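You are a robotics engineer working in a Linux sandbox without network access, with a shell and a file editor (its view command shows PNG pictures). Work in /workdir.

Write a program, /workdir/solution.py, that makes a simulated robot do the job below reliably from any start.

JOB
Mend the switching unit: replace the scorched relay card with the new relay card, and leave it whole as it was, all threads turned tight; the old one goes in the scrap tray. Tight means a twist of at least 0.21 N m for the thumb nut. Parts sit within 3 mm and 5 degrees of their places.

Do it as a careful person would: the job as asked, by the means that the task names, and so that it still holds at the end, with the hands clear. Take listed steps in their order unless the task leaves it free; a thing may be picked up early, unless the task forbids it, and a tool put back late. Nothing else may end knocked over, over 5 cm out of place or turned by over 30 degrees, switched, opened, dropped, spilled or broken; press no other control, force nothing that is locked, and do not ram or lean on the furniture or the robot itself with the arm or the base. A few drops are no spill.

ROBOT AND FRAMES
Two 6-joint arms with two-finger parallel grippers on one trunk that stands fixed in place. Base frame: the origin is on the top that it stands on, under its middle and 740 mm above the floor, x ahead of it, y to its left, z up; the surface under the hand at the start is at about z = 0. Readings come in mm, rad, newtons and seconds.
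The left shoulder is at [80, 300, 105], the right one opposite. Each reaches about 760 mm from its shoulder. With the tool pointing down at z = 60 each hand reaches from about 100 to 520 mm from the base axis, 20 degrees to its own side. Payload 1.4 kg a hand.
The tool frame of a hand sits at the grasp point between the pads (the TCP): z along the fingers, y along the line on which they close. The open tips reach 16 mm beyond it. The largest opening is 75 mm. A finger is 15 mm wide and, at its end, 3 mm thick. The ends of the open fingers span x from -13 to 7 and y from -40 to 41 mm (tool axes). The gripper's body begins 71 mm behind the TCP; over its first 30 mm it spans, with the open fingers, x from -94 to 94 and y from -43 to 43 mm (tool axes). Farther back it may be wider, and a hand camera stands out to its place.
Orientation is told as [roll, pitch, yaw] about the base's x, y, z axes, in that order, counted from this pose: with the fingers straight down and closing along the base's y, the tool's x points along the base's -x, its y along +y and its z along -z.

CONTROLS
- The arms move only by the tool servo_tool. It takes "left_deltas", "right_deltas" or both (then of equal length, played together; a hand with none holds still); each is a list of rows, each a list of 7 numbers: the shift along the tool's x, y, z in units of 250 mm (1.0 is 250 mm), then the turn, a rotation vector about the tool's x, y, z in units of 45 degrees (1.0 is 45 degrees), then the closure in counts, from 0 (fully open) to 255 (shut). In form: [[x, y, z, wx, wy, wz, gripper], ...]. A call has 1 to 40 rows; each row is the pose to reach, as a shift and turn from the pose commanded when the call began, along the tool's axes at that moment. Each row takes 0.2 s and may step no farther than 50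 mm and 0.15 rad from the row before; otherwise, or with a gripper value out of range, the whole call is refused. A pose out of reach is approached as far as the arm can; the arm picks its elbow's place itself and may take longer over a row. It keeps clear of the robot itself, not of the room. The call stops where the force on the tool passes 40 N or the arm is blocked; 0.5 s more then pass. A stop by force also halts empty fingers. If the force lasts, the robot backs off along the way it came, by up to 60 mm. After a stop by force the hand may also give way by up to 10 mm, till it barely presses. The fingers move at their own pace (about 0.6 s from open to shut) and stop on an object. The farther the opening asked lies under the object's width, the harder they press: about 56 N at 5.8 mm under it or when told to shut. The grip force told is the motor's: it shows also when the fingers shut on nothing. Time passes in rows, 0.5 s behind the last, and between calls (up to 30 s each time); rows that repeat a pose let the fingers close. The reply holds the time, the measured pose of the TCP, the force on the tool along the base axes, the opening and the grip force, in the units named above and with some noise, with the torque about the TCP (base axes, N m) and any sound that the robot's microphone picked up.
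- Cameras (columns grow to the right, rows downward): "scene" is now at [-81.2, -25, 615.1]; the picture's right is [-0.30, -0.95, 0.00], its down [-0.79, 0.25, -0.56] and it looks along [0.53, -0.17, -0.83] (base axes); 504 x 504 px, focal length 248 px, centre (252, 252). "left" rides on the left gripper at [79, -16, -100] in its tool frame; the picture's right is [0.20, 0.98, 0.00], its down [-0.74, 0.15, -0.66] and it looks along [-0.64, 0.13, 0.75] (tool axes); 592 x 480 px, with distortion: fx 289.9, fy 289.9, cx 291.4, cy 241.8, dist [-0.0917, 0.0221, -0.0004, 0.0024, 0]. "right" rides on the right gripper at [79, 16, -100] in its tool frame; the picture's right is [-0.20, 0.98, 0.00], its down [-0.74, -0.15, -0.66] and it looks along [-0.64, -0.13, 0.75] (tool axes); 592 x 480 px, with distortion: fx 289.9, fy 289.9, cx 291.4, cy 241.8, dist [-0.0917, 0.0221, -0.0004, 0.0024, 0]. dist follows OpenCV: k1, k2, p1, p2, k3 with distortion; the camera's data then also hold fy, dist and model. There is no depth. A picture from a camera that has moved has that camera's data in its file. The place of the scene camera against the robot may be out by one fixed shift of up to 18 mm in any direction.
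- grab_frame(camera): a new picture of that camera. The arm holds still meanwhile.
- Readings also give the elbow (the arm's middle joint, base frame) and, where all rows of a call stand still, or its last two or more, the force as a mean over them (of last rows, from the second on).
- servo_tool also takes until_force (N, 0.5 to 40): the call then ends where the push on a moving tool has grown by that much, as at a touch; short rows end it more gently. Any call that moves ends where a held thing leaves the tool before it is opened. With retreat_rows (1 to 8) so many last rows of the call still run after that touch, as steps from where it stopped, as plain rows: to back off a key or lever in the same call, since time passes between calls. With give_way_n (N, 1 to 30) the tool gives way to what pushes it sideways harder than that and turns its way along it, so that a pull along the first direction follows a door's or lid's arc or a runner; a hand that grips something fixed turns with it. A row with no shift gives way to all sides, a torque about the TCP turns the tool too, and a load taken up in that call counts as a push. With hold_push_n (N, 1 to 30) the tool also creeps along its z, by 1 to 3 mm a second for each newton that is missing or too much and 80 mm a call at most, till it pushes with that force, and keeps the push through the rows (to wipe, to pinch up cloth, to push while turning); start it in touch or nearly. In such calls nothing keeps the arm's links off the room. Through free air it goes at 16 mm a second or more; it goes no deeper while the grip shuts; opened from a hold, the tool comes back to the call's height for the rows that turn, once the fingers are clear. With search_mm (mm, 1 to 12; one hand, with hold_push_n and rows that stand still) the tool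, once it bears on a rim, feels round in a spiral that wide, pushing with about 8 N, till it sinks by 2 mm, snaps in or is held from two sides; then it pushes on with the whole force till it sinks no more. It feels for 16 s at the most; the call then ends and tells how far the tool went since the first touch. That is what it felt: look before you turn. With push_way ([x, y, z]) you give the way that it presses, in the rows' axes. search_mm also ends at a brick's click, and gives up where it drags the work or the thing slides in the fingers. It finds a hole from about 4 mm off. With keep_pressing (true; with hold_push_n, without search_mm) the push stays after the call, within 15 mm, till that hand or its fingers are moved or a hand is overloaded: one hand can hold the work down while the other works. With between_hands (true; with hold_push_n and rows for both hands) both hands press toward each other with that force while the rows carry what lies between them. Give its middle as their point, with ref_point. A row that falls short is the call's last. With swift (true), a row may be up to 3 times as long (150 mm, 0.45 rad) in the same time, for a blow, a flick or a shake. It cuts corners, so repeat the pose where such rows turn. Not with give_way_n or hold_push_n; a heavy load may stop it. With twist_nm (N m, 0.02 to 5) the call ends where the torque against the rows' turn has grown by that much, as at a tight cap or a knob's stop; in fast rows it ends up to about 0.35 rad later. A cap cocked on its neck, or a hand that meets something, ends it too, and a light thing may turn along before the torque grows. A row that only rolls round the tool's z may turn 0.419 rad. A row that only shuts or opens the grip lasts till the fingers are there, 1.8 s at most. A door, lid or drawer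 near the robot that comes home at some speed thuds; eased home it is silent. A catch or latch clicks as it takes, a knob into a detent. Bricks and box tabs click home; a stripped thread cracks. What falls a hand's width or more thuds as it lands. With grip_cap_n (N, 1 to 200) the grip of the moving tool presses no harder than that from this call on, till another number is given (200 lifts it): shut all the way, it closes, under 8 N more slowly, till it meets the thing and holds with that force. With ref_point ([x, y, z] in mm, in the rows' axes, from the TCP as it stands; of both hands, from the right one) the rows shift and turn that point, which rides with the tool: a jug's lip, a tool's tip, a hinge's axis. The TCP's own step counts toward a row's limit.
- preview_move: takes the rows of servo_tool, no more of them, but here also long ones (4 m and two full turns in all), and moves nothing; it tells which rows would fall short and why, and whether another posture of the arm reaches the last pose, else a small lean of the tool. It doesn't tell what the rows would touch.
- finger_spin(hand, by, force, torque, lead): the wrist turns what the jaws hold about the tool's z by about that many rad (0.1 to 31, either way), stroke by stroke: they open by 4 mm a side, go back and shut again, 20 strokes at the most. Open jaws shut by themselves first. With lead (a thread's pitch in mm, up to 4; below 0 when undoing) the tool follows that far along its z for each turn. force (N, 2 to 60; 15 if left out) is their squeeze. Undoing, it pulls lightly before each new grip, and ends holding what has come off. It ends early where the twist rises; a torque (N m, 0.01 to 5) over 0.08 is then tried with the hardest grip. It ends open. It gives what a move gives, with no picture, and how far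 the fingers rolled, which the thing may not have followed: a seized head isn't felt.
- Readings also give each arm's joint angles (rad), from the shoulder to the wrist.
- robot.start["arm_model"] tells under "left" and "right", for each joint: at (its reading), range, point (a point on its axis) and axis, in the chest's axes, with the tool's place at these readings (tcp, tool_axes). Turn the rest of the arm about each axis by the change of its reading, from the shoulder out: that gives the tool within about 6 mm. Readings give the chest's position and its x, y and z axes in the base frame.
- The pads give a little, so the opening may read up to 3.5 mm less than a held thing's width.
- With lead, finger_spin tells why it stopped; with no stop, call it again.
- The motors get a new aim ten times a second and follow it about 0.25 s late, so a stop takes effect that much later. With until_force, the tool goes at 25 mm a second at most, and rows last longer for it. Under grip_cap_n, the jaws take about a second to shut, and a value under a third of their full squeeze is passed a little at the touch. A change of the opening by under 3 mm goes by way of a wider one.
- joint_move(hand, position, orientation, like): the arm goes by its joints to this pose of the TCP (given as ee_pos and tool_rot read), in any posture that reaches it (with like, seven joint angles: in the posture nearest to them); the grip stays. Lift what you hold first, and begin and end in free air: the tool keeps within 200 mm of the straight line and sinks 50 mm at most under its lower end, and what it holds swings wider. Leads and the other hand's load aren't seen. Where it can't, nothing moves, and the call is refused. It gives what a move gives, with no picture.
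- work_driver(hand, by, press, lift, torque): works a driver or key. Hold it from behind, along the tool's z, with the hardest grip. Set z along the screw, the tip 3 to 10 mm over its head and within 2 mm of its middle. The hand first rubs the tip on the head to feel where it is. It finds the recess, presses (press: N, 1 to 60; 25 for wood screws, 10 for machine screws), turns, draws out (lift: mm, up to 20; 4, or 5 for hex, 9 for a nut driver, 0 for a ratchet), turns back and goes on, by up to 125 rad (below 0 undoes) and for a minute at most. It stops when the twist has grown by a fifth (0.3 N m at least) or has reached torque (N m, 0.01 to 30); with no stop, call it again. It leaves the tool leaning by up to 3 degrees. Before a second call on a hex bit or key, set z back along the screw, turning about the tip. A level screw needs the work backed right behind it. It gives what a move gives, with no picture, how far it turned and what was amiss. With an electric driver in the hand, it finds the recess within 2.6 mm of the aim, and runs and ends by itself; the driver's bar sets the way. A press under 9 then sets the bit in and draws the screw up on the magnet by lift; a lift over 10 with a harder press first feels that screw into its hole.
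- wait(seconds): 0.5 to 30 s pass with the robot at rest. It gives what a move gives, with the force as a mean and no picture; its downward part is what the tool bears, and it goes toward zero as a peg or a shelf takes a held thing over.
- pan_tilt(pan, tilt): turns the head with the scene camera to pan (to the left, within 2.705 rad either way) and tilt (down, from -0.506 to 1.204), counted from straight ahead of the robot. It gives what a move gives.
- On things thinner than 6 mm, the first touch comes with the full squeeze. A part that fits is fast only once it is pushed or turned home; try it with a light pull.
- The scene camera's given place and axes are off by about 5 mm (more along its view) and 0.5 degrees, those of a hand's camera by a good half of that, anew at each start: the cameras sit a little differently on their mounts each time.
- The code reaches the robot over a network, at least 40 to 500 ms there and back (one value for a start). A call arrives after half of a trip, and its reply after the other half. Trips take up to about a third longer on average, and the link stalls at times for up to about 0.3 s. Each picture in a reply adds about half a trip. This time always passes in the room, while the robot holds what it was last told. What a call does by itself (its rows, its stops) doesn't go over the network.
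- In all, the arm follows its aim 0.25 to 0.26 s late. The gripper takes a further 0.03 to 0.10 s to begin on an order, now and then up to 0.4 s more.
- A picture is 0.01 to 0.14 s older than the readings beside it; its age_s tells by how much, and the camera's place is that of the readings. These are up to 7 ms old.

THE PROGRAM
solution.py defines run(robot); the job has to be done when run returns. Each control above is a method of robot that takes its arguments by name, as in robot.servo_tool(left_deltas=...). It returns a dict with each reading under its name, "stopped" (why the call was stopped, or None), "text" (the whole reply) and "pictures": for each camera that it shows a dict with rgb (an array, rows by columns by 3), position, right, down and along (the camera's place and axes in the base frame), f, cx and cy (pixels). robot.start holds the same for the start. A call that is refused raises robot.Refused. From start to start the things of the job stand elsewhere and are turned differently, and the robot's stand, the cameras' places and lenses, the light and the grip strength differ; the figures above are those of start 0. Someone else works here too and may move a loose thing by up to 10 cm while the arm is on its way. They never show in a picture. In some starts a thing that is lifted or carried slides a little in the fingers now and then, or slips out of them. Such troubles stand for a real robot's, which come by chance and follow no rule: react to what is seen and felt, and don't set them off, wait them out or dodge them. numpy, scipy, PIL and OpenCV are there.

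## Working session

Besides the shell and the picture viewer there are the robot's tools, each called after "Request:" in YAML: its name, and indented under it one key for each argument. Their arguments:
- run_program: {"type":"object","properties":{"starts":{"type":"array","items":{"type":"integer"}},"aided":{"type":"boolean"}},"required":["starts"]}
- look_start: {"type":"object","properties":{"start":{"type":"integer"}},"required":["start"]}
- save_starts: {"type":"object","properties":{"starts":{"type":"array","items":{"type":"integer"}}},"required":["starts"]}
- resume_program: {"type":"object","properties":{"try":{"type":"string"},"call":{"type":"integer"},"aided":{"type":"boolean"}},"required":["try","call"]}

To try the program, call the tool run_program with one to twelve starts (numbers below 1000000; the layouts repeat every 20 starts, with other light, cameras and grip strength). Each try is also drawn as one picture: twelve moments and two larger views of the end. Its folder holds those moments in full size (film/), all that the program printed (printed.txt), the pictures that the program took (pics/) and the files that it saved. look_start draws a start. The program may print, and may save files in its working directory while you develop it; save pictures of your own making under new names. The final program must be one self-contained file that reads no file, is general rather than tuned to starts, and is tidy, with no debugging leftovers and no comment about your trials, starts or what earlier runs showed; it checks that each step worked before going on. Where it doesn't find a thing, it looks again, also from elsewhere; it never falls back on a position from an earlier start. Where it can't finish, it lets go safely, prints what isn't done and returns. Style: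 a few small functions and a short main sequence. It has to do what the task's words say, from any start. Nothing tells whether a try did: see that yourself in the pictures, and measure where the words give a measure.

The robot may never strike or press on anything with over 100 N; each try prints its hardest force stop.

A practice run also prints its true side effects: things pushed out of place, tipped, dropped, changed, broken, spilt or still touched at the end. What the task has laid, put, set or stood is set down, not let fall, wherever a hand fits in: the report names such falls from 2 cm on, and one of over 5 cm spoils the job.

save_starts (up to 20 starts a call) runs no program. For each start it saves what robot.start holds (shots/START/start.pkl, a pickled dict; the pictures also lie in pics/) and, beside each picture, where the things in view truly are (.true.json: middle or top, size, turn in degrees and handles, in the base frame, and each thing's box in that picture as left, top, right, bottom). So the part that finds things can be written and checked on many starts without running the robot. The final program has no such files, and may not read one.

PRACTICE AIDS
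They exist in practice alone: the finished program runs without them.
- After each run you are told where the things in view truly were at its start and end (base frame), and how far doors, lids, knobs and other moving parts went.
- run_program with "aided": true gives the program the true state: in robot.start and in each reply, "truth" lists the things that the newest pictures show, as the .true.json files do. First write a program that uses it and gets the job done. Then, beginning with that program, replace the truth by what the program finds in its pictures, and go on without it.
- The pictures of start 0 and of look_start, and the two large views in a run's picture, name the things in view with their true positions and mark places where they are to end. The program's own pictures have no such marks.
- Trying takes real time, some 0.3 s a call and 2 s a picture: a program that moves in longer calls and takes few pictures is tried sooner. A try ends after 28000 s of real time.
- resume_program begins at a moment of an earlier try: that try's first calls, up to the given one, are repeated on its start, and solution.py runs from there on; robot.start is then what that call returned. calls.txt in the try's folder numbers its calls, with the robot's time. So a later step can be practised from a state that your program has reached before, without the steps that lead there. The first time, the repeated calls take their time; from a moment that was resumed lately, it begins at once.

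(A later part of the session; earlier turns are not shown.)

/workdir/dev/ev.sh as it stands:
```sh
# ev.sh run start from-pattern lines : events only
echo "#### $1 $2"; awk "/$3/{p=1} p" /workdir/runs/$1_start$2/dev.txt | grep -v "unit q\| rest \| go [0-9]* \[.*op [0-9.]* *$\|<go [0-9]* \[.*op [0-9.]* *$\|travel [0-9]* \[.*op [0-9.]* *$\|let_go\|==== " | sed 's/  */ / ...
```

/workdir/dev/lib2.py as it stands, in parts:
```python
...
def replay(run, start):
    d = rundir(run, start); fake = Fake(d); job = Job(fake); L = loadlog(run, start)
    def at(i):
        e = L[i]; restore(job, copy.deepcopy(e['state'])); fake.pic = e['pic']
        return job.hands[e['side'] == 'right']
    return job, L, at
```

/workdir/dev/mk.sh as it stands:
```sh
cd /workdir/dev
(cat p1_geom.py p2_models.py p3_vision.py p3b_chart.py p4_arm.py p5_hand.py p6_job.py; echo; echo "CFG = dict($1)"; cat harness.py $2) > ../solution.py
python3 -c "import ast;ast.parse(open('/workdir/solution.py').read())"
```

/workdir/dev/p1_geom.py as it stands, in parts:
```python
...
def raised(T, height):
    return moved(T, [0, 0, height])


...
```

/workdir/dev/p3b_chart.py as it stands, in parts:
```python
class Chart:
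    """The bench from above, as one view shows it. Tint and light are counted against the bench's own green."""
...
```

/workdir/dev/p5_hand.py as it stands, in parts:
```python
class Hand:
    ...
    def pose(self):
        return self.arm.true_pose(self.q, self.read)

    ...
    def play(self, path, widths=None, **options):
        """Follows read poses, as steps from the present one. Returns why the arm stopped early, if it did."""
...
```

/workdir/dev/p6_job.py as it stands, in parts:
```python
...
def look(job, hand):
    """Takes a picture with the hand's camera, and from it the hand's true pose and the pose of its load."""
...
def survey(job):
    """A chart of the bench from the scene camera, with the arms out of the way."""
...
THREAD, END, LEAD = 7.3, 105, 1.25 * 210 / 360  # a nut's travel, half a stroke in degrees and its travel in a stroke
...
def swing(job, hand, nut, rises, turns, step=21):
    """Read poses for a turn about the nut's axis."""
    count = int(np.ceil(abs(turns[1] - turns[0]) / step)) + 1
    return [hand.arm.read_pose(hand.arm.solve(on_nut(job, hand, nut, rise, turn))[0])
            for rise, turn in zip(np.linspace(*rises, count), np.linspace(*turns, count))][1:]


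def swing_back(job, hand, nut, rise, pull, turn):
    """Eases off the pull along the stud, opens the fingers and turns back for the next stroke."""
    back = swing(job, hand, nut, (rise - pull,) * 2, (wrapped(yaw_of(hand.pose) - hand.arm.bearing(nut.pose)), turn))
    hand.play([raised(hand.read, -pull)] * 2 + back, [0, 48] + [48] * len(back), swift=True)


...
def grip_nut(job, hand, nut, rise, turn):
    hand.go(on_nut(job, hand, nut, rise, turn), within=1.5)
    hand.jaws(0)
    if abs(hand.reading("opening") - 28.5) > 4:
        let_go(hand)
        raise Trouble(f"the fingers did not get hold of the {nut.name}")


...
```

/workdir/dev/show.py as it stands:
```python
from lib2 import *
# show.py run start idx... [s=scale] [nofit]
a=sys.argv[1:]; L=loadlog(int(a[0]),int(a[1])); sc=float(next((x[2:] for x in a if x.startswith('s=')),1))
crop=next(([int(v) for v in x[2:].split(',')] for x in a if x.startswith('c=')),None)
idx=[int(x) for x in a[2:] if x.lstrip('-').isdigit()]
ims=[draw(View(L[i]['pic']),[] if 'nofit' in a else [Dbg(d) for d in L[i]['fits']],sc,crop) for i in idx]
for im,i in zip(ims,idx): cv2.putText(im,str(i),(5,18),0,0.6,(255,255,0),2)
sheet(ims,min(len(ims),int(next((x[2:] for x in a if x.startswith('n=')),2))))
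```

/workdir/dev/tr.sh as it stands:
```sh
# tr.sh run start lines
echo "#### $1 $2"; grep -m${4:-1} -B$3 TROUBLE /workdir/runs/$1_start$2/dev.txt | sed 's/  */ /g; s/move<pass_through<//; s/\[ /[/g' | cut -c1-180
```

```bash
cd /workdir/dev && sed 's/  */ /g; s/move<pass_through<//; s/\[ /[/g' ../runs/025_start144/dev.txt | cut -c1-130 | head -34; python3 show.py 025 144 0 1 2 3 s=1 n=2 nofit; grep -n "take_hold" -B3 -A4 ../runs/020_start119/dev.txt | grep -A5 -B3 "414 t" | sed 's/  */ /g' | cut -c1-170
```

```text
==== step 0 probe call 101 real 82 cpu 1
102 t231 R probe<persist 3 [246.1 -11.3 99.7 -0.3 0.4 -29.8] F [-3.9, -3.4, -0.3] Mz -0.51 op 26.9 
103 t232 R probe<persist 3 [241.4 -10.8 100. 0.1 1.7 -7.9] F [2.8, 5.4, 2.4] Mz -0.71 op 28.6 
104 t233 R probe<persist 3 [245.9 -12.2 99.4 -0. -0.1 15.9] F [-3.8, -3.7, 0.3] Mz -0.83 op 26.8 
105 t235 R probe<persist 3 [242.7 -14.8 99.5 -0.2 1.2 33.9] F [-6.1, -5.5, -0.6] Mz -0.93 op 28.8 
106 t236 R probe<persist 3 [245. -15.7 99.5 -0.3 0.6 59.9] F [-7.3, -8.3, -0.6] Mz -0.49 op 26.8 
107 t237 R probe<persist 3 [246.3 -14.9 99.5 0.1 0.1 73.1] F [1.3, 5.6, 4.6] Mz -1.24 op 28.4 
108 t239 R probe<persist 4 [248.8 -14.1 99.7 -0.3 1.1 104.3] F [1.0, 5.4, 5.7] Mz -0.41 op 26.8 
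109 t240 R probe<persist 2 [248.4 -13.3 99.4 -0.3 -0.7 113.9] F [-0.4, 1.6, 5.5] Mz -1.35 op 27.7 
110 t241 R probe<persist 4 [250. -13.1 99.2 0.1 1.5 148.1] F [-2.7, -1.1, 2.8] Mz -0.19 op 27.1 
111 t242 R probe<persist 2 [249.8 -12.3 99.6 -0.7 0.3 157. ] F [3.5, 8.3, 6.4] Mz -1.27 op 27.5 
112 PIC 0 right probe<persist
113 t246 R swing_back<probe 12 [279.4 -3.5 94.8 5. -4.4 -42.2] F [9.4, -0.4, 2.4] Mz 0.22 op 47.5 
114 t247 R go 3 [228.2 -6.5 95.3 -2.6 3.4 -46.6] F [3.0, 3.0, 0.3] Mz 0.03 op 47.4 
115 t249 R go 2 [236.3 -9.8 98.9 -1.2 1.4 -47.7] F [-0.4, 0.3, -1.6] Mz 0.04 op 47.4 
116 t249 R go 1 [246.6 -14.1 101. -0.2 -0.2 -48.1] F [-1.4, -1.1, -0.8] Mz -0.01 op 47.4 
117 t251 R jaws<grip_nut<probe 1 [248.2 -13.2 101.1 0.2 -0.1 -48.1] F [1.0, 0.4, -1.1] Mz -0.02 op 28.7 
118 PIC 1 right probe<persist
119 t254 R probe<persist 10 [246.2 -11.1 101.8 -0.3 -0.1 161.8] F [3.2, 6.0, 3.1] Mz -0.08 op 28.7 
120 t257 R swing_back<probe 12 [247.3 -12.4 96.1 -0.6 -0.4 -47.7] F [4.2, 5.0, 1.9] Mz 0.08 op 47.8 
121 t258 R go 1 [246.4 -13.4 98.2 -0.1 -0.3 -47.9] F [1.3, 2.8, 1.0] Mz 0.01 op 47.8 
122 t259 R go 1 [247.1 -11.4 99.7 0.3 0.2 -48.1] F [3.7, 6.3, 1.5] Mz -0.05 op 47.8 
123 t260 R jaws<grip_nut<probe 1 [246.7 -11.3 99.3 0.2 0.2 -48. ] F [-1.1, -2.0, -0.4] Mz 0.0 op 27.1 
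124 PIC 2 right probe<persist
125 t264 R probe<persist 10 [248.8 -12.7 99.4 -0.1 -0.1 161.7] F [2.7, 7.3, 2.2] Mz -0.08 op 27.1 
126 t267 R swing_back<probe 12 [244.5 -9.1 98.5 -0.2 -0.3 -47.7] F [4.4, 6.1, 1.6] Mz 0.08 op 48.2 
127 t268 R go 1 [246.5 -13.3 98.7 -0.1 0.2 -47.8] F [1.5, 1.8, 1.1] Mz 0.03 op 48.2 
128 t269 R go 1 [245.7 -12.4 98.3 0. 0.2 -48.2] F [-0.3, -0.9, -1.0] Mz 0.02 op 48.2 
129 t271 R jaws<grip_nut<probe 1 [246.6 -11.9 98.7 0.2 0.1 -48.2] F [-0.3, -0.7, 0.2] Mz -0.02 op 27.9 
130 PIC 3 right probe<persist
131 t274 R probe<persist 10 [247.7 -11.6 98.2 0. -0.1 161.9] F [2.5, 4.6, 1.7] Mz -0.09 op 27.9 
==== step 1 <lambda> call 131 real 108 cpu 2
132 t281 R rest 32 [216.5 -469.7 168.7 0.3 -3.4 -47. ] F [-0.6, 0.4, -1.9] Mz 0.04 op 27.9 
610-411 t755 R move<pass_through<go 3 [ 260.1 -239.9 34.8 -2.4 1.3 90.5] F [-4.6, -2.7, 6.1] Mz 0.1 op 40.8 
611-412 t756 R move<pass_through<go 1 [ 260.1 -239.4 34.8 -2.5 1.4 90.7] F [-4.5, -3.9, 13.9] Mz 0.25 op 40.6 
612-413 t756 R move<pass_through<go 1 [ 260. -239.2 34.6 -2.6 1.6 90.7] F [-4.2, -4.6, 18.9] Mz 0.35 op 40.9 
613:414 t757 R jaws<take_hold<pick 1 [ 268.3 -238.4 33.9 -4.2 1.1 90. ] F [-2.5, -6.0, 16.8] Mz 0.14 op 23.5 
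614:415 PIC 86 right look<take_hold<pick<put_in
615- right link plug q0.01 n12 [ -28.3 -185. 0.8 -1.9 -2.1 0.8] d [-0.3 0.3 0.1 -0.1 -0. -0. ] err [-7.8 -0.6 -0.2] true yaw 0.0 tilt 5
616- right link plug q0.46 n59 [ -25.3 -185.9 2.3 -1.9 -1. 0.4] d [ 2.7 -0.6 1.6 -0.1 1.1 -0.4] err [-4.5 -1.5 1.4] true yaw 0.0 tilt 5
617- unit q0.78 n38 innov [ 0.1 0.3 0.2 0.1 -0. -0. ]
618:416 t759 R jaws<let_go<take_hold 1 [ 260.2 -239.6 33.9 -2.5 2. 90.7] F [-5.1, -4.6, 18.3] Mz 0.3 op 39.4 
```

View /workdir/pics/a.png

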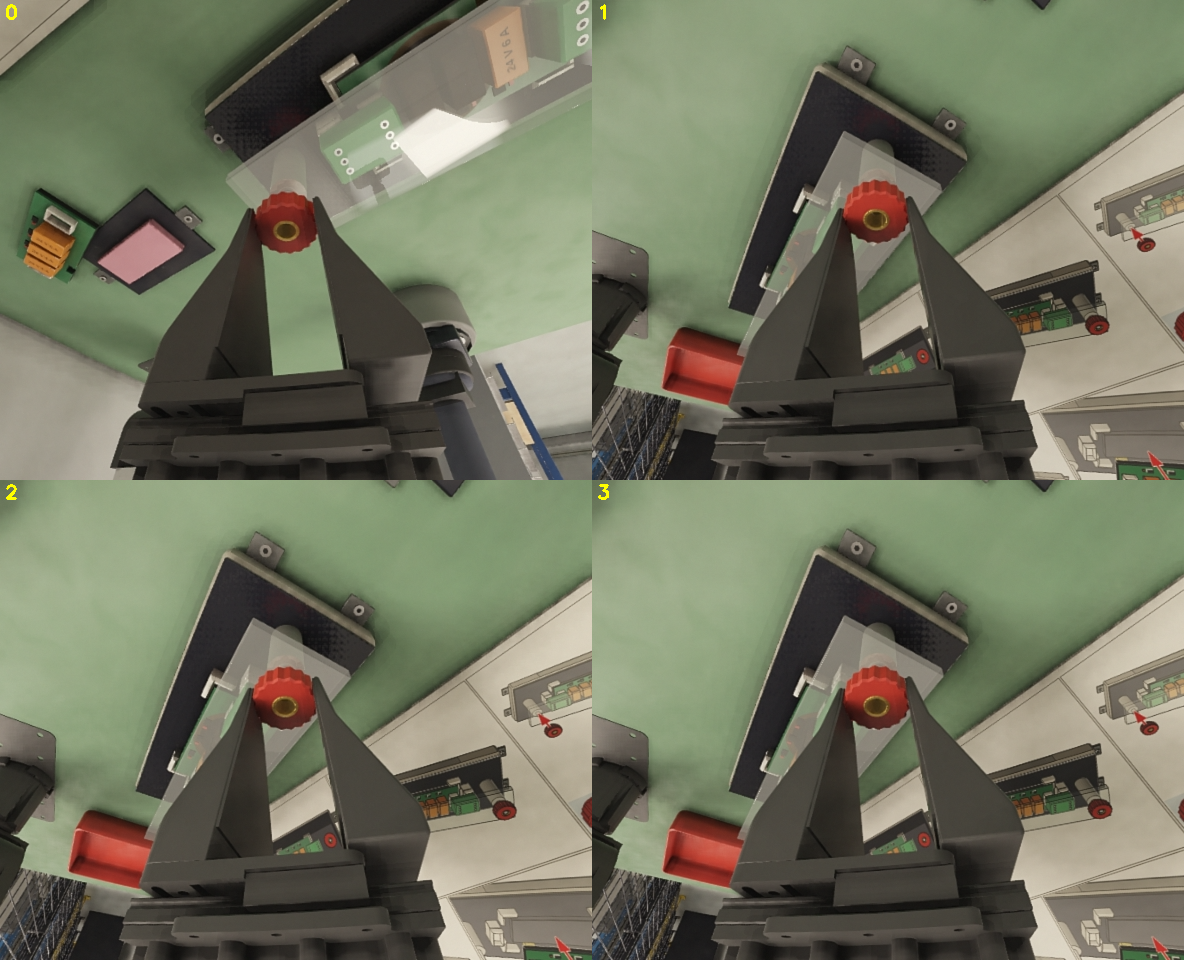

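```bash
cd /workdir/dev && cat > x_nut.py <<'EOF'

def probe(job):
    hand, nut = job.hands[1], job.nuts[0]; hand.reply = job.robot.robot.start; hand.width = 0; hand.resting = False
    for k in range(3):
        hand.play(swing(job, hand, nut, (7.6 + 2, 7.6 + 2 + LEAD), (-END, END)), swift=True, twist_nm=0.42)
        before = hand.pose[2, 3]
        hand.play([raised(hand.read, height) for height in (5, 10, 15)])
        pull = 15 - (hand.pose[2, 3] - before)
        if pull < 7: break
        swing_back(job, hand, nut, 7.6, pull, -END)
        grip_nut(job, hand, nut, 7.6, -END)
def extra(job, steps): return [('probe', probe)]
EOF
sh mk.sh "resume=(24,144,0), pic=16" x_nut.py; sh ev.sh 024 145 "step 13" 46; sh tr.sh 024 145 5 2
```

```text
#### 024 145
379 PIC 82 right look<close_look
 guard q1.00 n292 [196.5 -295.6 1.7 -0.2 -0.8 -0.1] d [-0.4 -1 -1 0 -0.1 -0.3] err [0.4 -1.5 1.7] true yaw 0.0 tilt 0
 plan guard 2.4 right [0 -45 15.5 0 0 90 ] [232.4 -89.9 64 0 0 0.1]
381 PIC 83 right look<reach_round
 guard q0.99 n251 [196 -294.3 1.4 0 -0.6 0 ] d [-0.5 1.2 -0.3 0.3 0.1 0.2] err [0 -0.3 1.4] true yaw 0.0 tilt 0
385 t678 R jaws<take_hold<pick 1 [429.9 -429 18.5 -1.1 0.3 90.3] op 55.5 
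386 PIC 84 right look<take_hold
 guard q1.00 n230 [196.5 -293.7 1.3 0 -0.7 0.4] d [0.5 0.6 -0.1 0 -0.1 0.3] err [-0.5 0.3 1.3] true yaw 0.0 tilt 0
!!!! DROP guard 18
!!!! TROUBLE the guard slipped out of the fingers
!!!! SEARCH guard
392 t695 R rest 23 [235.2 -450.2 170.9 -0.1 -1.8 -40.9] op 0.2 
393 PIC 85 scene survey<charts
396 PIC 86 right look<look_at
 identify False trace [-2 -2.5 52.8] [([101, -51, 4.]), -82.0, 180)]
399 PIC 87 right look<look_at
 identify False trace [0 0 64.] [([101, -51, 4.]), -82.0, 180)]
402 PIC 88 right look<look_at<charts<search
405 PIC 89 right look<look_at<charts<search
406 t747 R rest 24 [235.6 -447.6 170.7 -0.2 -0.7 -40.8] op 74.9 
409 PIC 90 left look<look_at<charts<search
410 t755 L rest 5 [288.1 268.9 167.1 0.2 0.3 -7.6] op 74.8 
413 PIC 91 right look<look_at<charts<search
414 t766 R rest 14 [236.2 -451.4 170.2 -0.2 -1.2 -41 ] op 74.9 
417 PIC 92 left look<look_at<charts<search
418 t782 L rest 20 [288.2 270.2 170.3 0.4 -0.2 -8 ] op 74.8 
421 PIC 93 right look<look_at
 identify False trace [-125.7 -476.8 0 ] [([101, -51, 4.]), -82.0, 180)]
422 t798 R rest 18 [233 -455.9 167.8 0.1 -1.1 -41.4] op 74.9 
425 PIC 94 left look<look_at<charts<search
426 t806 L rest 7 [288.1 271.9 168.5 0.1 -0.6 -6.9] op 74.8 
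429 PIC 95 right look<look_at<charts<search
432 PIC 96 right look<look_at
 identify False trace [121.1 -159.4 0 ] [([101, -51, 4.]), -82.0, 180)]
!!!! TROUBLE the guard is nowhere to be seen
433 t830 R rest 26 [235.1 -451.2 166.8 -0.1 -1.3 -40.7] op 74.9 
!!!! SEARCH guard
434 PIC 97 scene survey<charts
437 PIC 98 right look<look_at
 identify True trace [-2 -2.5 52.8] [([101, -51, 4.]), -82.0, 180)]
 guard q0.63 n102 [25.8 -27.7 53.8 0 0.6 0 ] d [0 0 0 0 0 0.] err [-75.1 23.3 53.8] true yaw 8.0 tilt 180
 plan guard 14.1 left [0 48.6 16.5 0 -14 -90 ] [232.4 -89.9 64 0 0 0.1]
438 t851 R rest 31 [236.4 -451.5 173.7 -0.1 -2 -40.5] op 74.9 
441 PIC 99 left look<reach_round
 guard q0.09 n21 [27.1 -27.2 53.4 1.3 0.8 -1.5] d [1.3 0.5 -0.5 1.3 0.1 -1.5] err [-73.9 23.7 53.3] true yaw 8.0 tilt 180
 guard q0.64 n131 [15.7 -37.1 45.5 -0.5 3.2 -0.3] d [-10.1 -9.5 -8.3 -0.5 2.6 -0.2] err [-85.1 13.9 45.5] true yaw 8.0 tilt 180
#### 024 145
 left thumb nut q0.86 n85 [2.7 161.4 40.1 0. 0.4 -30.3] d [0. -0.2 -1.1 0.5 0.8 -0. ] err [-0.2 0.4 0.2] true yaw 66.0 tilt 1
 unit q0.87 n301 innov [0.3 -0.3 0.5 -0.1 -0. 0.1]
85 t182 L go 4 [234.7 74.3 38.5 -0.2 -0.8 -29.9] F [1.2, 0.3, 10.6] Mz 0.06 op 28.7 
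86 t183 L go 2 [234.9 73.6 37. -0.4 -1.9 -29.7] F [2.8, 2.0, 14.1] Mz 0.16 op 28.7 
87 t184 L go 2 [234.5 73.1 36.1 -0.4 -1.6 -29.8] F [-1.4, 9.4, 21.7] Mz 0.15 op 28.7 
!!!! TROUBLE the left hand did not get to its place
==== step 4 lay_aside left thumb nut call 87 real 227 cpu 20
 plan left thumb nut 36.6 left [-0.4 0.2 20.1 -0. -1. 0. ] [192. 84. 0. 0. 0. 0.1]
88 t194 L travel 8 [191. 78. 91.9 1.3 -0.1 -0.2] F [1.4, -1.9, 0.6] Mz -0.03 op 28.7 
89 t196 L pass_through<travel<hover 7 [233.5 74.6 95.1 -0.1 -1.9 -29.7] F [-1.1, 0.1, 0.5] Mz 0.05 op 28.7 
!!!! TROUBLE the left hand was held up on its way
```

Request:
resume_program:
  try: "024_start144"
  call: 105
  aided: true

```text
start 144: the program ran to its end; ended at 249 s after 10 calls; force stops 0; side effects: su nut0 is still touched; picture: runs/026_start144/film.png
truly, at the start (base frame, mm): relay card middle [296.0, 238.0, 13.0], turned 103.0 degrees; clear guard middle [238.0, -92.0, 68.0], turned -90.0 degrees; link plug middle [238.0, -40.0, 50.0], turned -90.0 degrees; thumb nut middle [238.0, 6.0, 79.0], turned -90.0 degrees; link plug middle [238.0, -144.0, 50.0], turned -90.0 degrees; thumb nut middle [238.0, -190.0, 79.0], turned -90.0 degrees; scorched relay card middle [238.0, -92.0, 41.0], turned -90.0 degrees; scrap tray middle [191.0, -411.0, 15.0], turned -92.0 degrees; leaflet middle [448.0, -72.0, 133.0], turned -100.0 degrees
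truly, at the end (base frame, mm): relay card middle [296.0, 238.0, 13.0], turned 103.0 degrees; clear guard middle [238.0, -92.0, 68.0], turned -90.0 degrees; link plug middle [238.0, -40.0, 50.0], turned -90.0 degrees; thumb nut middle [210.0, -456.0, 154.0], turned -17.0 degrees; link plug middle [238.0, -144.0, 50.0], turned -90.0 degrees; thumb nut middle [238.0, -190.0, 79.0], turned -90.0 degrees; scorched relay card middle [238.0, -92.0, 41.0], turned -90.0 degrees; scrap tray top [191.0, -411.0, 4.0], turned -92.0 degrees; scrap tray middle [191.0, -411.0, 15.0], turned -92.0 degrees; leaflet middle [448.0, -72.0, 133.0], turned -100.0 degrees
The switching unit is mended.
calls 111 pics 0 real 11 cpu 1 last step 1
```

```bash
cd /workdir/dev && sed 's/  */ /g; s/move<pass_through<//; s/\[ /[/g' ../runs/026_start144/dev.txt | cut -c1-190 | head -24
```

```text
==== step 0 probe call 101 real 1 cpu 1
102 t231 R probe<persist 10 [243. -9.6 99.9 -0.8 1.4 -28. ] F [2.0, 2.8, 1.2] Mz 0.01 op 28.6 stopped in row 3 (right hand): the torque grew by the amount asked; the commanded pose is now th
103 t232 R probe<persist 3 [242.9 -10.8 100.4 -2. 1.7 -27.5] F [-7.9, -9.5, -12.2] Mz -0.09 op 28.3 
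104 t234 R swing_back<probe 3 [247.5 -10.6 97.2 1.3 -0.2 -47.3] F [6.0, 6.1, 2.5] Mz 0.07 op 47.6 
105 t234 R go 1 [247. -13.3 99.5 0.6 -0.2 -47.6] F [-1.0, -1.0, -1.4] Mz 0.02 op 47.6 
106 t235 R go 1 [248.2 -11.6 99.7 0.2 -0.2 -47.7] F [-0.6, -1.9, -0.1] Mz 0.07 op 47.6 
107 t236 R go 1 [247.6 -10.8 99.5 0.1 0. -48.5] F [0.0, -0.2, 0.6] Mz 0.0 op 47.6 
108 t238 R jaws<grip_nut<probe 1 [247. -11.6 99.1 -0.3 -0.1 -48.5] F [-0.5, -0.2, 0.8] Mz 0.03 op 27.8 
109 t241 R probe<persist 10 [247.4 -11.5 99.3 0.4 -0.1 161.5] F [2.0, 4.0, 2.5] Mz -0.07 op 27.5 
110 t242 R probe<persist 3 [247.7 -12.6 111. 0.4 -0.1 161.6] F [0.3, 0.4, -1.6] Mz -0.03 op 27.5 
==== step 1 <lambda> call 110 real 7 cpu 1
111 t249 R rest 32 [216.4 -470.5 168.6 0.5 -2.8 -47.2] F [-2.4, 4.1, -4.1] Mz -0.04 op 27.5 
```

```bash
cd /workdir/dev && python3 show.py 024 145 9 12 85 86 88 98 s=0.9 n=3 nofit
```

```text
(no output)
```

View /workdir/pics/a.png

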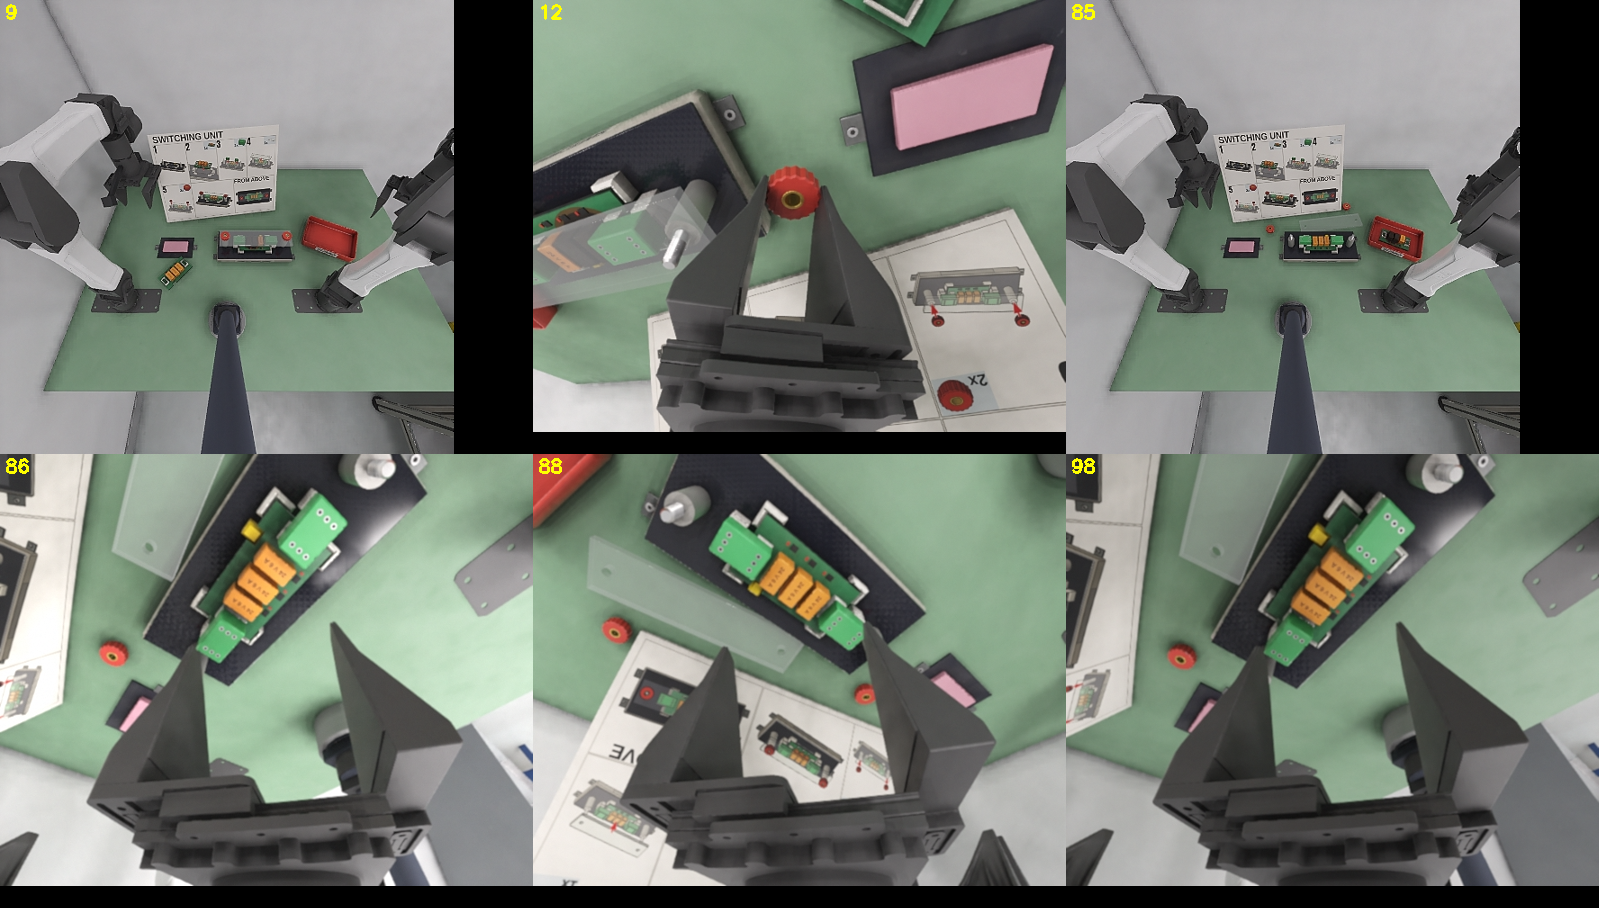

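```bash
cd /workdir/dev && cat > t32.py <<'EOF'
from lib2 import *
ims=[]
for run,s,idx in [(24,145,[85,86,88,89]),(24,141,None),(24,147,None),(24,151,None),(20,104,None)]:
    job,L,at=replay(run,s)
    idx=idx or [i for i,e in enumerate(L) if 'search' in e['tag']][:2]
    for i in idx:
        h=at(i)
        for x in job.hands: x.resting=True
        ch=survey(job) if L[i]['side']=='scene' else Chart(look(job,h))
        hue=ch.tones[...,1:]/np.maximum(ch.tones[...,:1],1); b=(hue-ch.tint)[0,0]
        pale=-ch.tint@b/(b@b); pale=cv2.blur(pale,(2,2))
        im=cv2.applyColorMap(np.clip((pale+0.2)*255/1.2,0,255).astype(np.uint8),cv2.COLORMAP_JET)*ch.in_view[...,None]
        im=im[::-1,::-1].copy(); cv2.putText(im,f'{s} {i}',(3,14),0,.5,(255,255,255)); ims.append(im); print(s,i,b)
while len(ims)%3: ims.append(ims[0]*0)
bar=cv2.applyColorMap(np.tile(np.linspace(0,255,1320).astype(np.uint8),(16,1)),cv2.COLORMAP_JET)
for v in np.arange(0,1,.1): cv2.putText(bar,'|%.1f'%v,(int((v+.2)/1.2*1320),12),0,.4,(0,0,0))
cv2.imwrite('/workdir/pics/a.png',np.vstack([np.hstack(ims[k:k+3]) for k in range(0,len(ims),3)]+[bar]))
EOF
python3 t32.py
```

```text
145 85 [-0.28  0.09]
145 86 [-0.24  0.09]
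145 88 [-0.27  0.1 ]
145 89 [-0.24  0.1 ]
141 23 [-0.23  0.18]
141 24 [-0.23  0.14]
147 23 [-0.35  0.03]
147 24 [-0.26 -0.01]
151 81 [-0.24  0.18]
151 82 [-0.24  0.15]
104 73 [-0.25  0.17]
104 74 [-0.27  0.14]
```

View /workdir/pics/a.png

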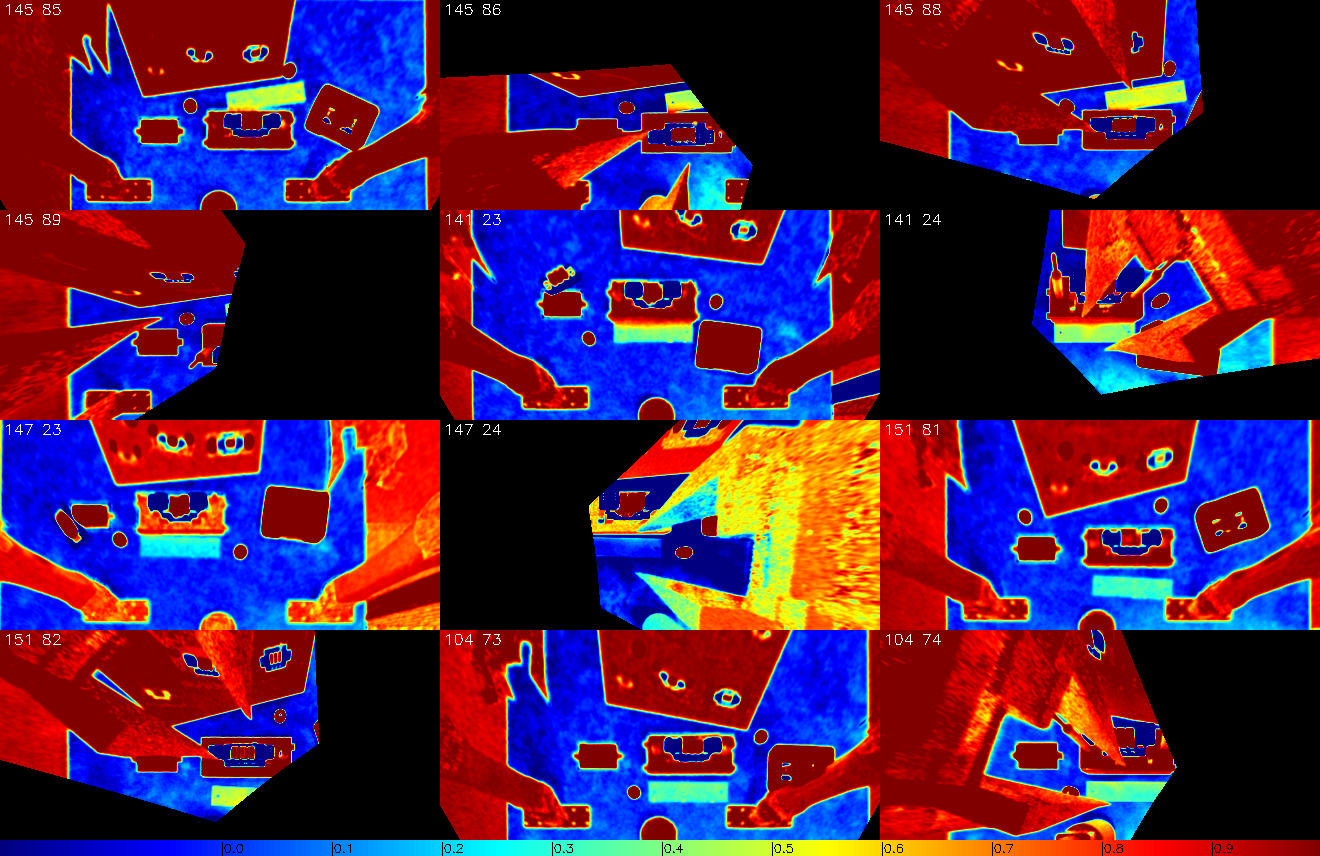

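```bash
cd /workdir/dev; wc -l p*.py harness* mk.sh; cat mk.sh; cat p1_geom.py p2_models.py
```

```text
  145 p1_geom.py
   87 p2_models.py
  155 p3_vision.py
   83 p3b_chart.py
   94 p4_arm.py
  118 p5_hand.py
  710 p6_job.py
  106 harness.py
    3 mk.sh
 1501 total
cd /workdir/dev
(cat p1_geom.py p2_models.py p3_vision.py p3b_chart.py p4_arm.py p5_hand.py p6_job.py; echo; echo "CFG = dict($1)"; cat harness.py $2) > ../solution.py
python3 -c "import ast;ast.parse(open('/workdir/solution.py').read())"
"""Mends the switching unit: opens it, swaps the scorched relay card for the new one and closes it again.

The arms' readings are too coarse for this work, so each hand is guided by its own camera: shape models of
the unit and of its parts are fitted to the edges in the picture. Lengths are in mm, poses are 4 x 4 matrices.
"""
from collections import namedtuple

import cv2
import numpy as np
from scipy import ndimage
from scipy.spatial import ConvexHull
from scipy.spatial.transform import Rotation


# ---------------------------------------------------------------- poses

def pose(x=0.0, y=0.0, z=0.0, yaw=0.0, pitch=0.0, roll=0.0):
    """Pose from a place and from angles in degrees."""
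    T = np.eye(4)
    T[:3, :3] = Rotation.from_euler("xyz", [roll, pitch, yaw], degrees=True).as_matrix()
    T[:3, 3] = x, y, z
    return T


def twist(step):
    """Pose from a shift and a rotation vector in degrees."""
    T = np.eye(4)
    T[:3, :3] = cv2.Rodrigues(np.radians(step[3:6]))[0]
    T[:3, 3] = step[:3]
    return T


def untwist(T):
    return np.r_[T[:3, 3], Rotation.from_matrix(T[:3, :3]).as_rotvec(degrees=True)]


def inv(T):
    return np.linalg.inv(T)


def carry(T, points):
    return np.asarray(points, float) @ T[:3, :3].T + T[:3, 3]


def gap(A, B):
    """Shift and turn, along the outer axes, that lead from pose A to pose B."""
    return np.r_[B[:3, 3] - A[:3, 3], untwist(B @ inv(A))[3:]]


def moved(T, step):
    """The pose shifted and turned about its own origin, along the outer axes."""
    out = twist(np.r_[step, np.zeros(6 - len(step))])
    out[:3, :3] = out[:3, :3] @ T[:3, :3]
    out[:3, 3] += T[:3, 3]
    return out


def raised(T, height):
    return moved(T, [0, 0, height])


def yaw_of(T):
    return np.degrees(np.arctan2(-T[0, 1], T[1, 1]))


def tilt_of(T):
    return np.degrees(np.arccos(np.clip(T[2, 2], -1, 1)))


def wrapped(angle, period=360):
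    return (angle + period / 2) % period - period / 2


def axes_change(frame, T):
    """Turns a small step along the axes of frame into the same step along those of T."""
    return np.array([untwist(inv(T) @ frame @ twist(step) @ inv(frame) @ T) for step in 0.01 * np.eye(6)]).T / 0.01


def norm(vector):
    return np.linalg.norm(vector, axis=-1)


def first(entry):
    return entry[0]


# ---------------------------------------------------------------- shapes

def box(xs, ys, zs):
    return np.array([(x, y, z) for x in xs for y in ys for z in zs], float)


def bevelled(xs, ys, zs, bevel):
    spans = np.array([xs, ys, zs], float)
    return np.vstack([box(*spans + np.outer(1 - full, [bevel, -bevel])) for full in np.eye(3)])


def disc(x, y, radius, zs, sides=24):
    angles = np.arange(sides) * 2 * np.pi / sides
    return np.array([(x + radius * np.cos(a), y + radius * np.sin(a), z) for a in angles for z in zs])


class Shape:
    """Convex pieces, each given as (corners, colour, weight of its outline), with points along their edges."""

    def __init__(self, pieces, spacing=2.0, clear=False):
        self.clear = clear
        self.colours = np.array([colour for _, colour, _ in pieces], float)
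        self.corners = np.vstack([corners for corners, _, _ in pieces])
        planes, marks = [], []
        for index, (corners, _, weight) in enumerate(pieces):
            hull = ConvexHull(corners)
            planes.append(np.unique(hull.equations.round(6), axis=0))
            for i, j in [(i, j) for i, near in enumerate(hull.neighbors) for j in near if i < j and weight]:
                first, second = hull.equations[[i, j], :3]
                if first @ second < 0.9999:
                    a, b = corners[np.intersect1d(hull.simplices[i], hull.simplices[j])]
                    count = max(1, round(norm(b - a) / spacing))
                    marks += [np.r_[a + (b - a) * (k + 0.5) / count, (b - a) / norm(b - a), first, second, index, weight]
                              for k in range(count)]
        self.planes = np.vstack(planes).astype(np.float32)
        self.starts = np.cumsum([0] + [len(p) for p in planes[:-1]])
        self.marks = np.array(marks).reshape(-1, 14)

    def outline(self, eye):
        """Points, directions, piece numbers and weights along the pieces' outlines as seen from eye."""
        m = self.marks
        sight = m[:, :3] - eye
        m = m[(np.sum(sight * m[:, 6:9], 1) < 0) != (np.sum(sight * m[:, 9:12], 1) < 0)]
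        return m[:, :3], m[:, 3:6], m[:, 12].astype(int), m[:, 13]

    def cast(self, eye, rays):
        """Depth and number of the first piece that each ray meets."""
        slope = rays.astype(np.float32) @ self.planes[:, :3].T + np.float32(1e-9)
        depth = -(self.planes[:, :3] @ eye + self.planes[:, 3]).astype(np.float32) / slope
        enter = np.maximum.reduceat(np.where(slope < 0, depth, 0), self.starts, axis=1)
        leave = np.minimum.reduceat(np.where(slope > 0, depth, np.inf), self.starts, axis=1)
        enter[enter >= leave] = np.inf
        return enter.min(1), enter.argmin(1)

    def clearance(self, points):
        """About how far the nearest of the points stays from the shape."""
        return np.maximum.reduceat(points @ self.planes[:, :3].T + self.planes[:, 3], self.starts, axis=1).min()


BENCH, BLACK, WHITE, STEEL, GLASS = (120, 155, 120), (42, 42, 50), (210, 205, 200), (150, 148, 140), (156, 156, 159)
RED, BRASS, GREEN, ORANGE = (200, 55, 45), (200, 170, 80), (49, 132, 73), (220, 150, 55)
SOOT, SHADE, FINGER = (45, 35, 30), (30, 35, 35), (62, 62, 60)
RED_TINT, GREEN_TINT = (1.45, 0.52), (-0.55, 0.08)  # departures from the bench's hue
STUD_Y, STUD_TOP, TRAY_FLOOR, NUT_GRIP = 98, 85, 4, 4.2
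TIP = 14.8  # the fingertips' reach beyond the TCP


def placed(pieces, T):
    return [(carry(T, corners), colour, weight) for corners, colour, weight in pieces]


def unit_pieces():
    """The bare unit, long side along y: base, plate, pillars, studs, sockets and corner brackets."""
    pieces = [(box((-53.3, 53.3), (-123.3, 123.3), (0, 20.3)), STEEL, 0),
              (box((-52.3, 52.3), (-122.3, 122.3), (20.3, 23.8)), BLACK, 1)]
    for end in (-1, 1):
        pieces += [(disc(0, end * STUD_Y, 10, (23.8, 64)), STEEL, 0.7),
                   (disc(0, end * STUD_Y, 4, (64, STUD_TOP), 12), STEEL, 0.5),
                   (box((-12.3, 12.3), (end * 57.2, end * 71), (23.8, 43.1)), WHITE, 1)]
        for side in (-1, 1):
            pieces += [(box((side * 32.5, side * 28.1), (end * 36.2, end * 55.4), (23.8, 34.5)), WHITE, 1),
                       (box((side * 32.5, side * 14.1), (end * 51, end * 55.4), (23.8, 34.5)), WHITE, 1)]
    return pieces


def card_pieces(scorched=False):
    """A relay card: the board with its notch, three relays with their chips, and two sockets."""
    pieces = [(box(xs, ys, zs), colour, 1) for zs, colour in (((0, 5.9), SHADE), ((5.9, 7.3), GREEN))
              for xs, ys in (((-27.2, 20.2), (-50.1, 50.1)), ((20.2, 27.2), (-50.1, -30.2)), ((20.2, 27.2), (-18, 50.1)))]
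    for y in (-19.1, 0, 19.1):
        pieces += [(bevelled((-12, 16.1), (y - 7.45, y + 7.45), (7.3, 23.2), 0.85), SOOT if scorched and y >= 0 else ORANGE, 1),
                   (box((-22.9, -18), (y - 2.4, y + 3.2), (7.3, 8.2)), BLACK, 0 if scorched else 1)]
    for y in (-47, 33.2):
        pieces += [(box(xs, y + np.array(ys), (7.3, 13.4)), WHITE, 1) for xs, ys in
                   (((-12, 12), (0, 1.75)), ((-12, 12), (12.05, 13.8)), ((-12, -10.25), (0, 13.8)), ((10.25, 12), (0, 13.8)))]
    return pieces + [(disc(0, 8, 25, (7.3, 7.4)), SOOT, 0)] * scorched


def plug_pieces():
    body = [(bevelled((-11.75, 11.75), (-19.1, 19.1), (6.5, 26), 1.5), GREEN, 1)]
    tongues = [(box((-9, 9), (y - 3.5, y + 3.5), (0, 6.5)), GREEN, 0.5) for y in (-12, 12)]
    return body + tongues + [(disc(x, y, 2.05, (26, 26.1), 10), STEEL, 1) for x in (-6, 0, 6) for y in (-12, 12)]


def guard_pieces():
    return [(box((-28, 28), (-116, 116), (0, 8)), GLASS, 1)]


def nut_pieces():
    return [(disc(0, 0, 14.3, (4.3, 14), 36), RED, 1), (disc(0, 0, 10.8, (0, 4.3)), RED, 0.3),
            *[(disc(0, 0, 6, zs), BRASS, 1) for zs in ((-0.1, 0), (14, 14.1))],
            *[(disc(0, 0, 4.2, zs), SOOT, 0.5) for zs in ((-0.2, -0.1), (14.1, 14.2))]]


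def tray_pieces():
    rim = [(58, 78), (53, 83), (-53, 83), (-58, 78), (-58, -78), (-53, -83), (53, -83), (58, -78)]
    posts = [box((x - 2, x + 2), (y - 2, y + 2), (0, 30)) for x, y in rim]
    walls = [(np.vstack([posts[k - 1], posts[k]]), RED, 1) for k in range(len(rim))]
    return walls + [(np.vstack(posts).clip(max=(99, 99, TRAY_FLOOR)), RED, 0)]


def leaflet_pieces(height):
    """The leaflet, which leans back, and the room under it, up to this height."""
    return [(np.vstack([box((0.58 * z, 0.58 * height + 4), (-211, 211), (z,)) for z in (0, height)]), WHITE, 1)]


def finger_pieces(opening, sign):
    """The two fingers and the gripper's body in the tool's frame; the hands are mirror images."""
    pieces = []
    for side, root, thickness, slope in ((sign, -49.3, 23.1, 0.898), (-sign, -54.4, 25.4, 0.848)):
        levels = [(TIP, 6.03, 0.1, 2.89), (-10.7, 5.56, 0.66, 7.75), (root, 6.1, 3.6, thickness),
                  (-58, 6.1, 3.9, thickness), (-72, 6.1, 3.9, thickness)]
        rings = [box((front, -5.69 - slope * (TIP - z)), side * (opening / 2 + np.array([inner, outer])), (z,))
                 for z, front, inner, outer in levels]
        pieces += [(np.vstack(rings[k:k + 2]), FINGER, weight) for k, weight in enumerate((3, 1, 0.5, 0))]
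    return pieces + [(box((-90, 8), (-62, 62), (-110, -64)), FINGER, 0)]


def gripper_points(opening, sign):
    """Points all over the fingers, the gripper's body and the camera, in the tool's frame."""
    rings = np.array([corners.reshape(2, 4, 3) for corners, _, _ in finger_pieces(opening, sign)[:-1]])
    fingers = np.linspace(rings[:, 0], rings[:, 1], 4).reshape(-1, 3)
    body = box(np.linspace(-94, 10, 5), np.linspace(-62, 62, 5), (-68,))
    return np.vstack([fingers, body, box((45, 75, 105), sign * np.array([-15, 16, 45]), (-80,))])
```

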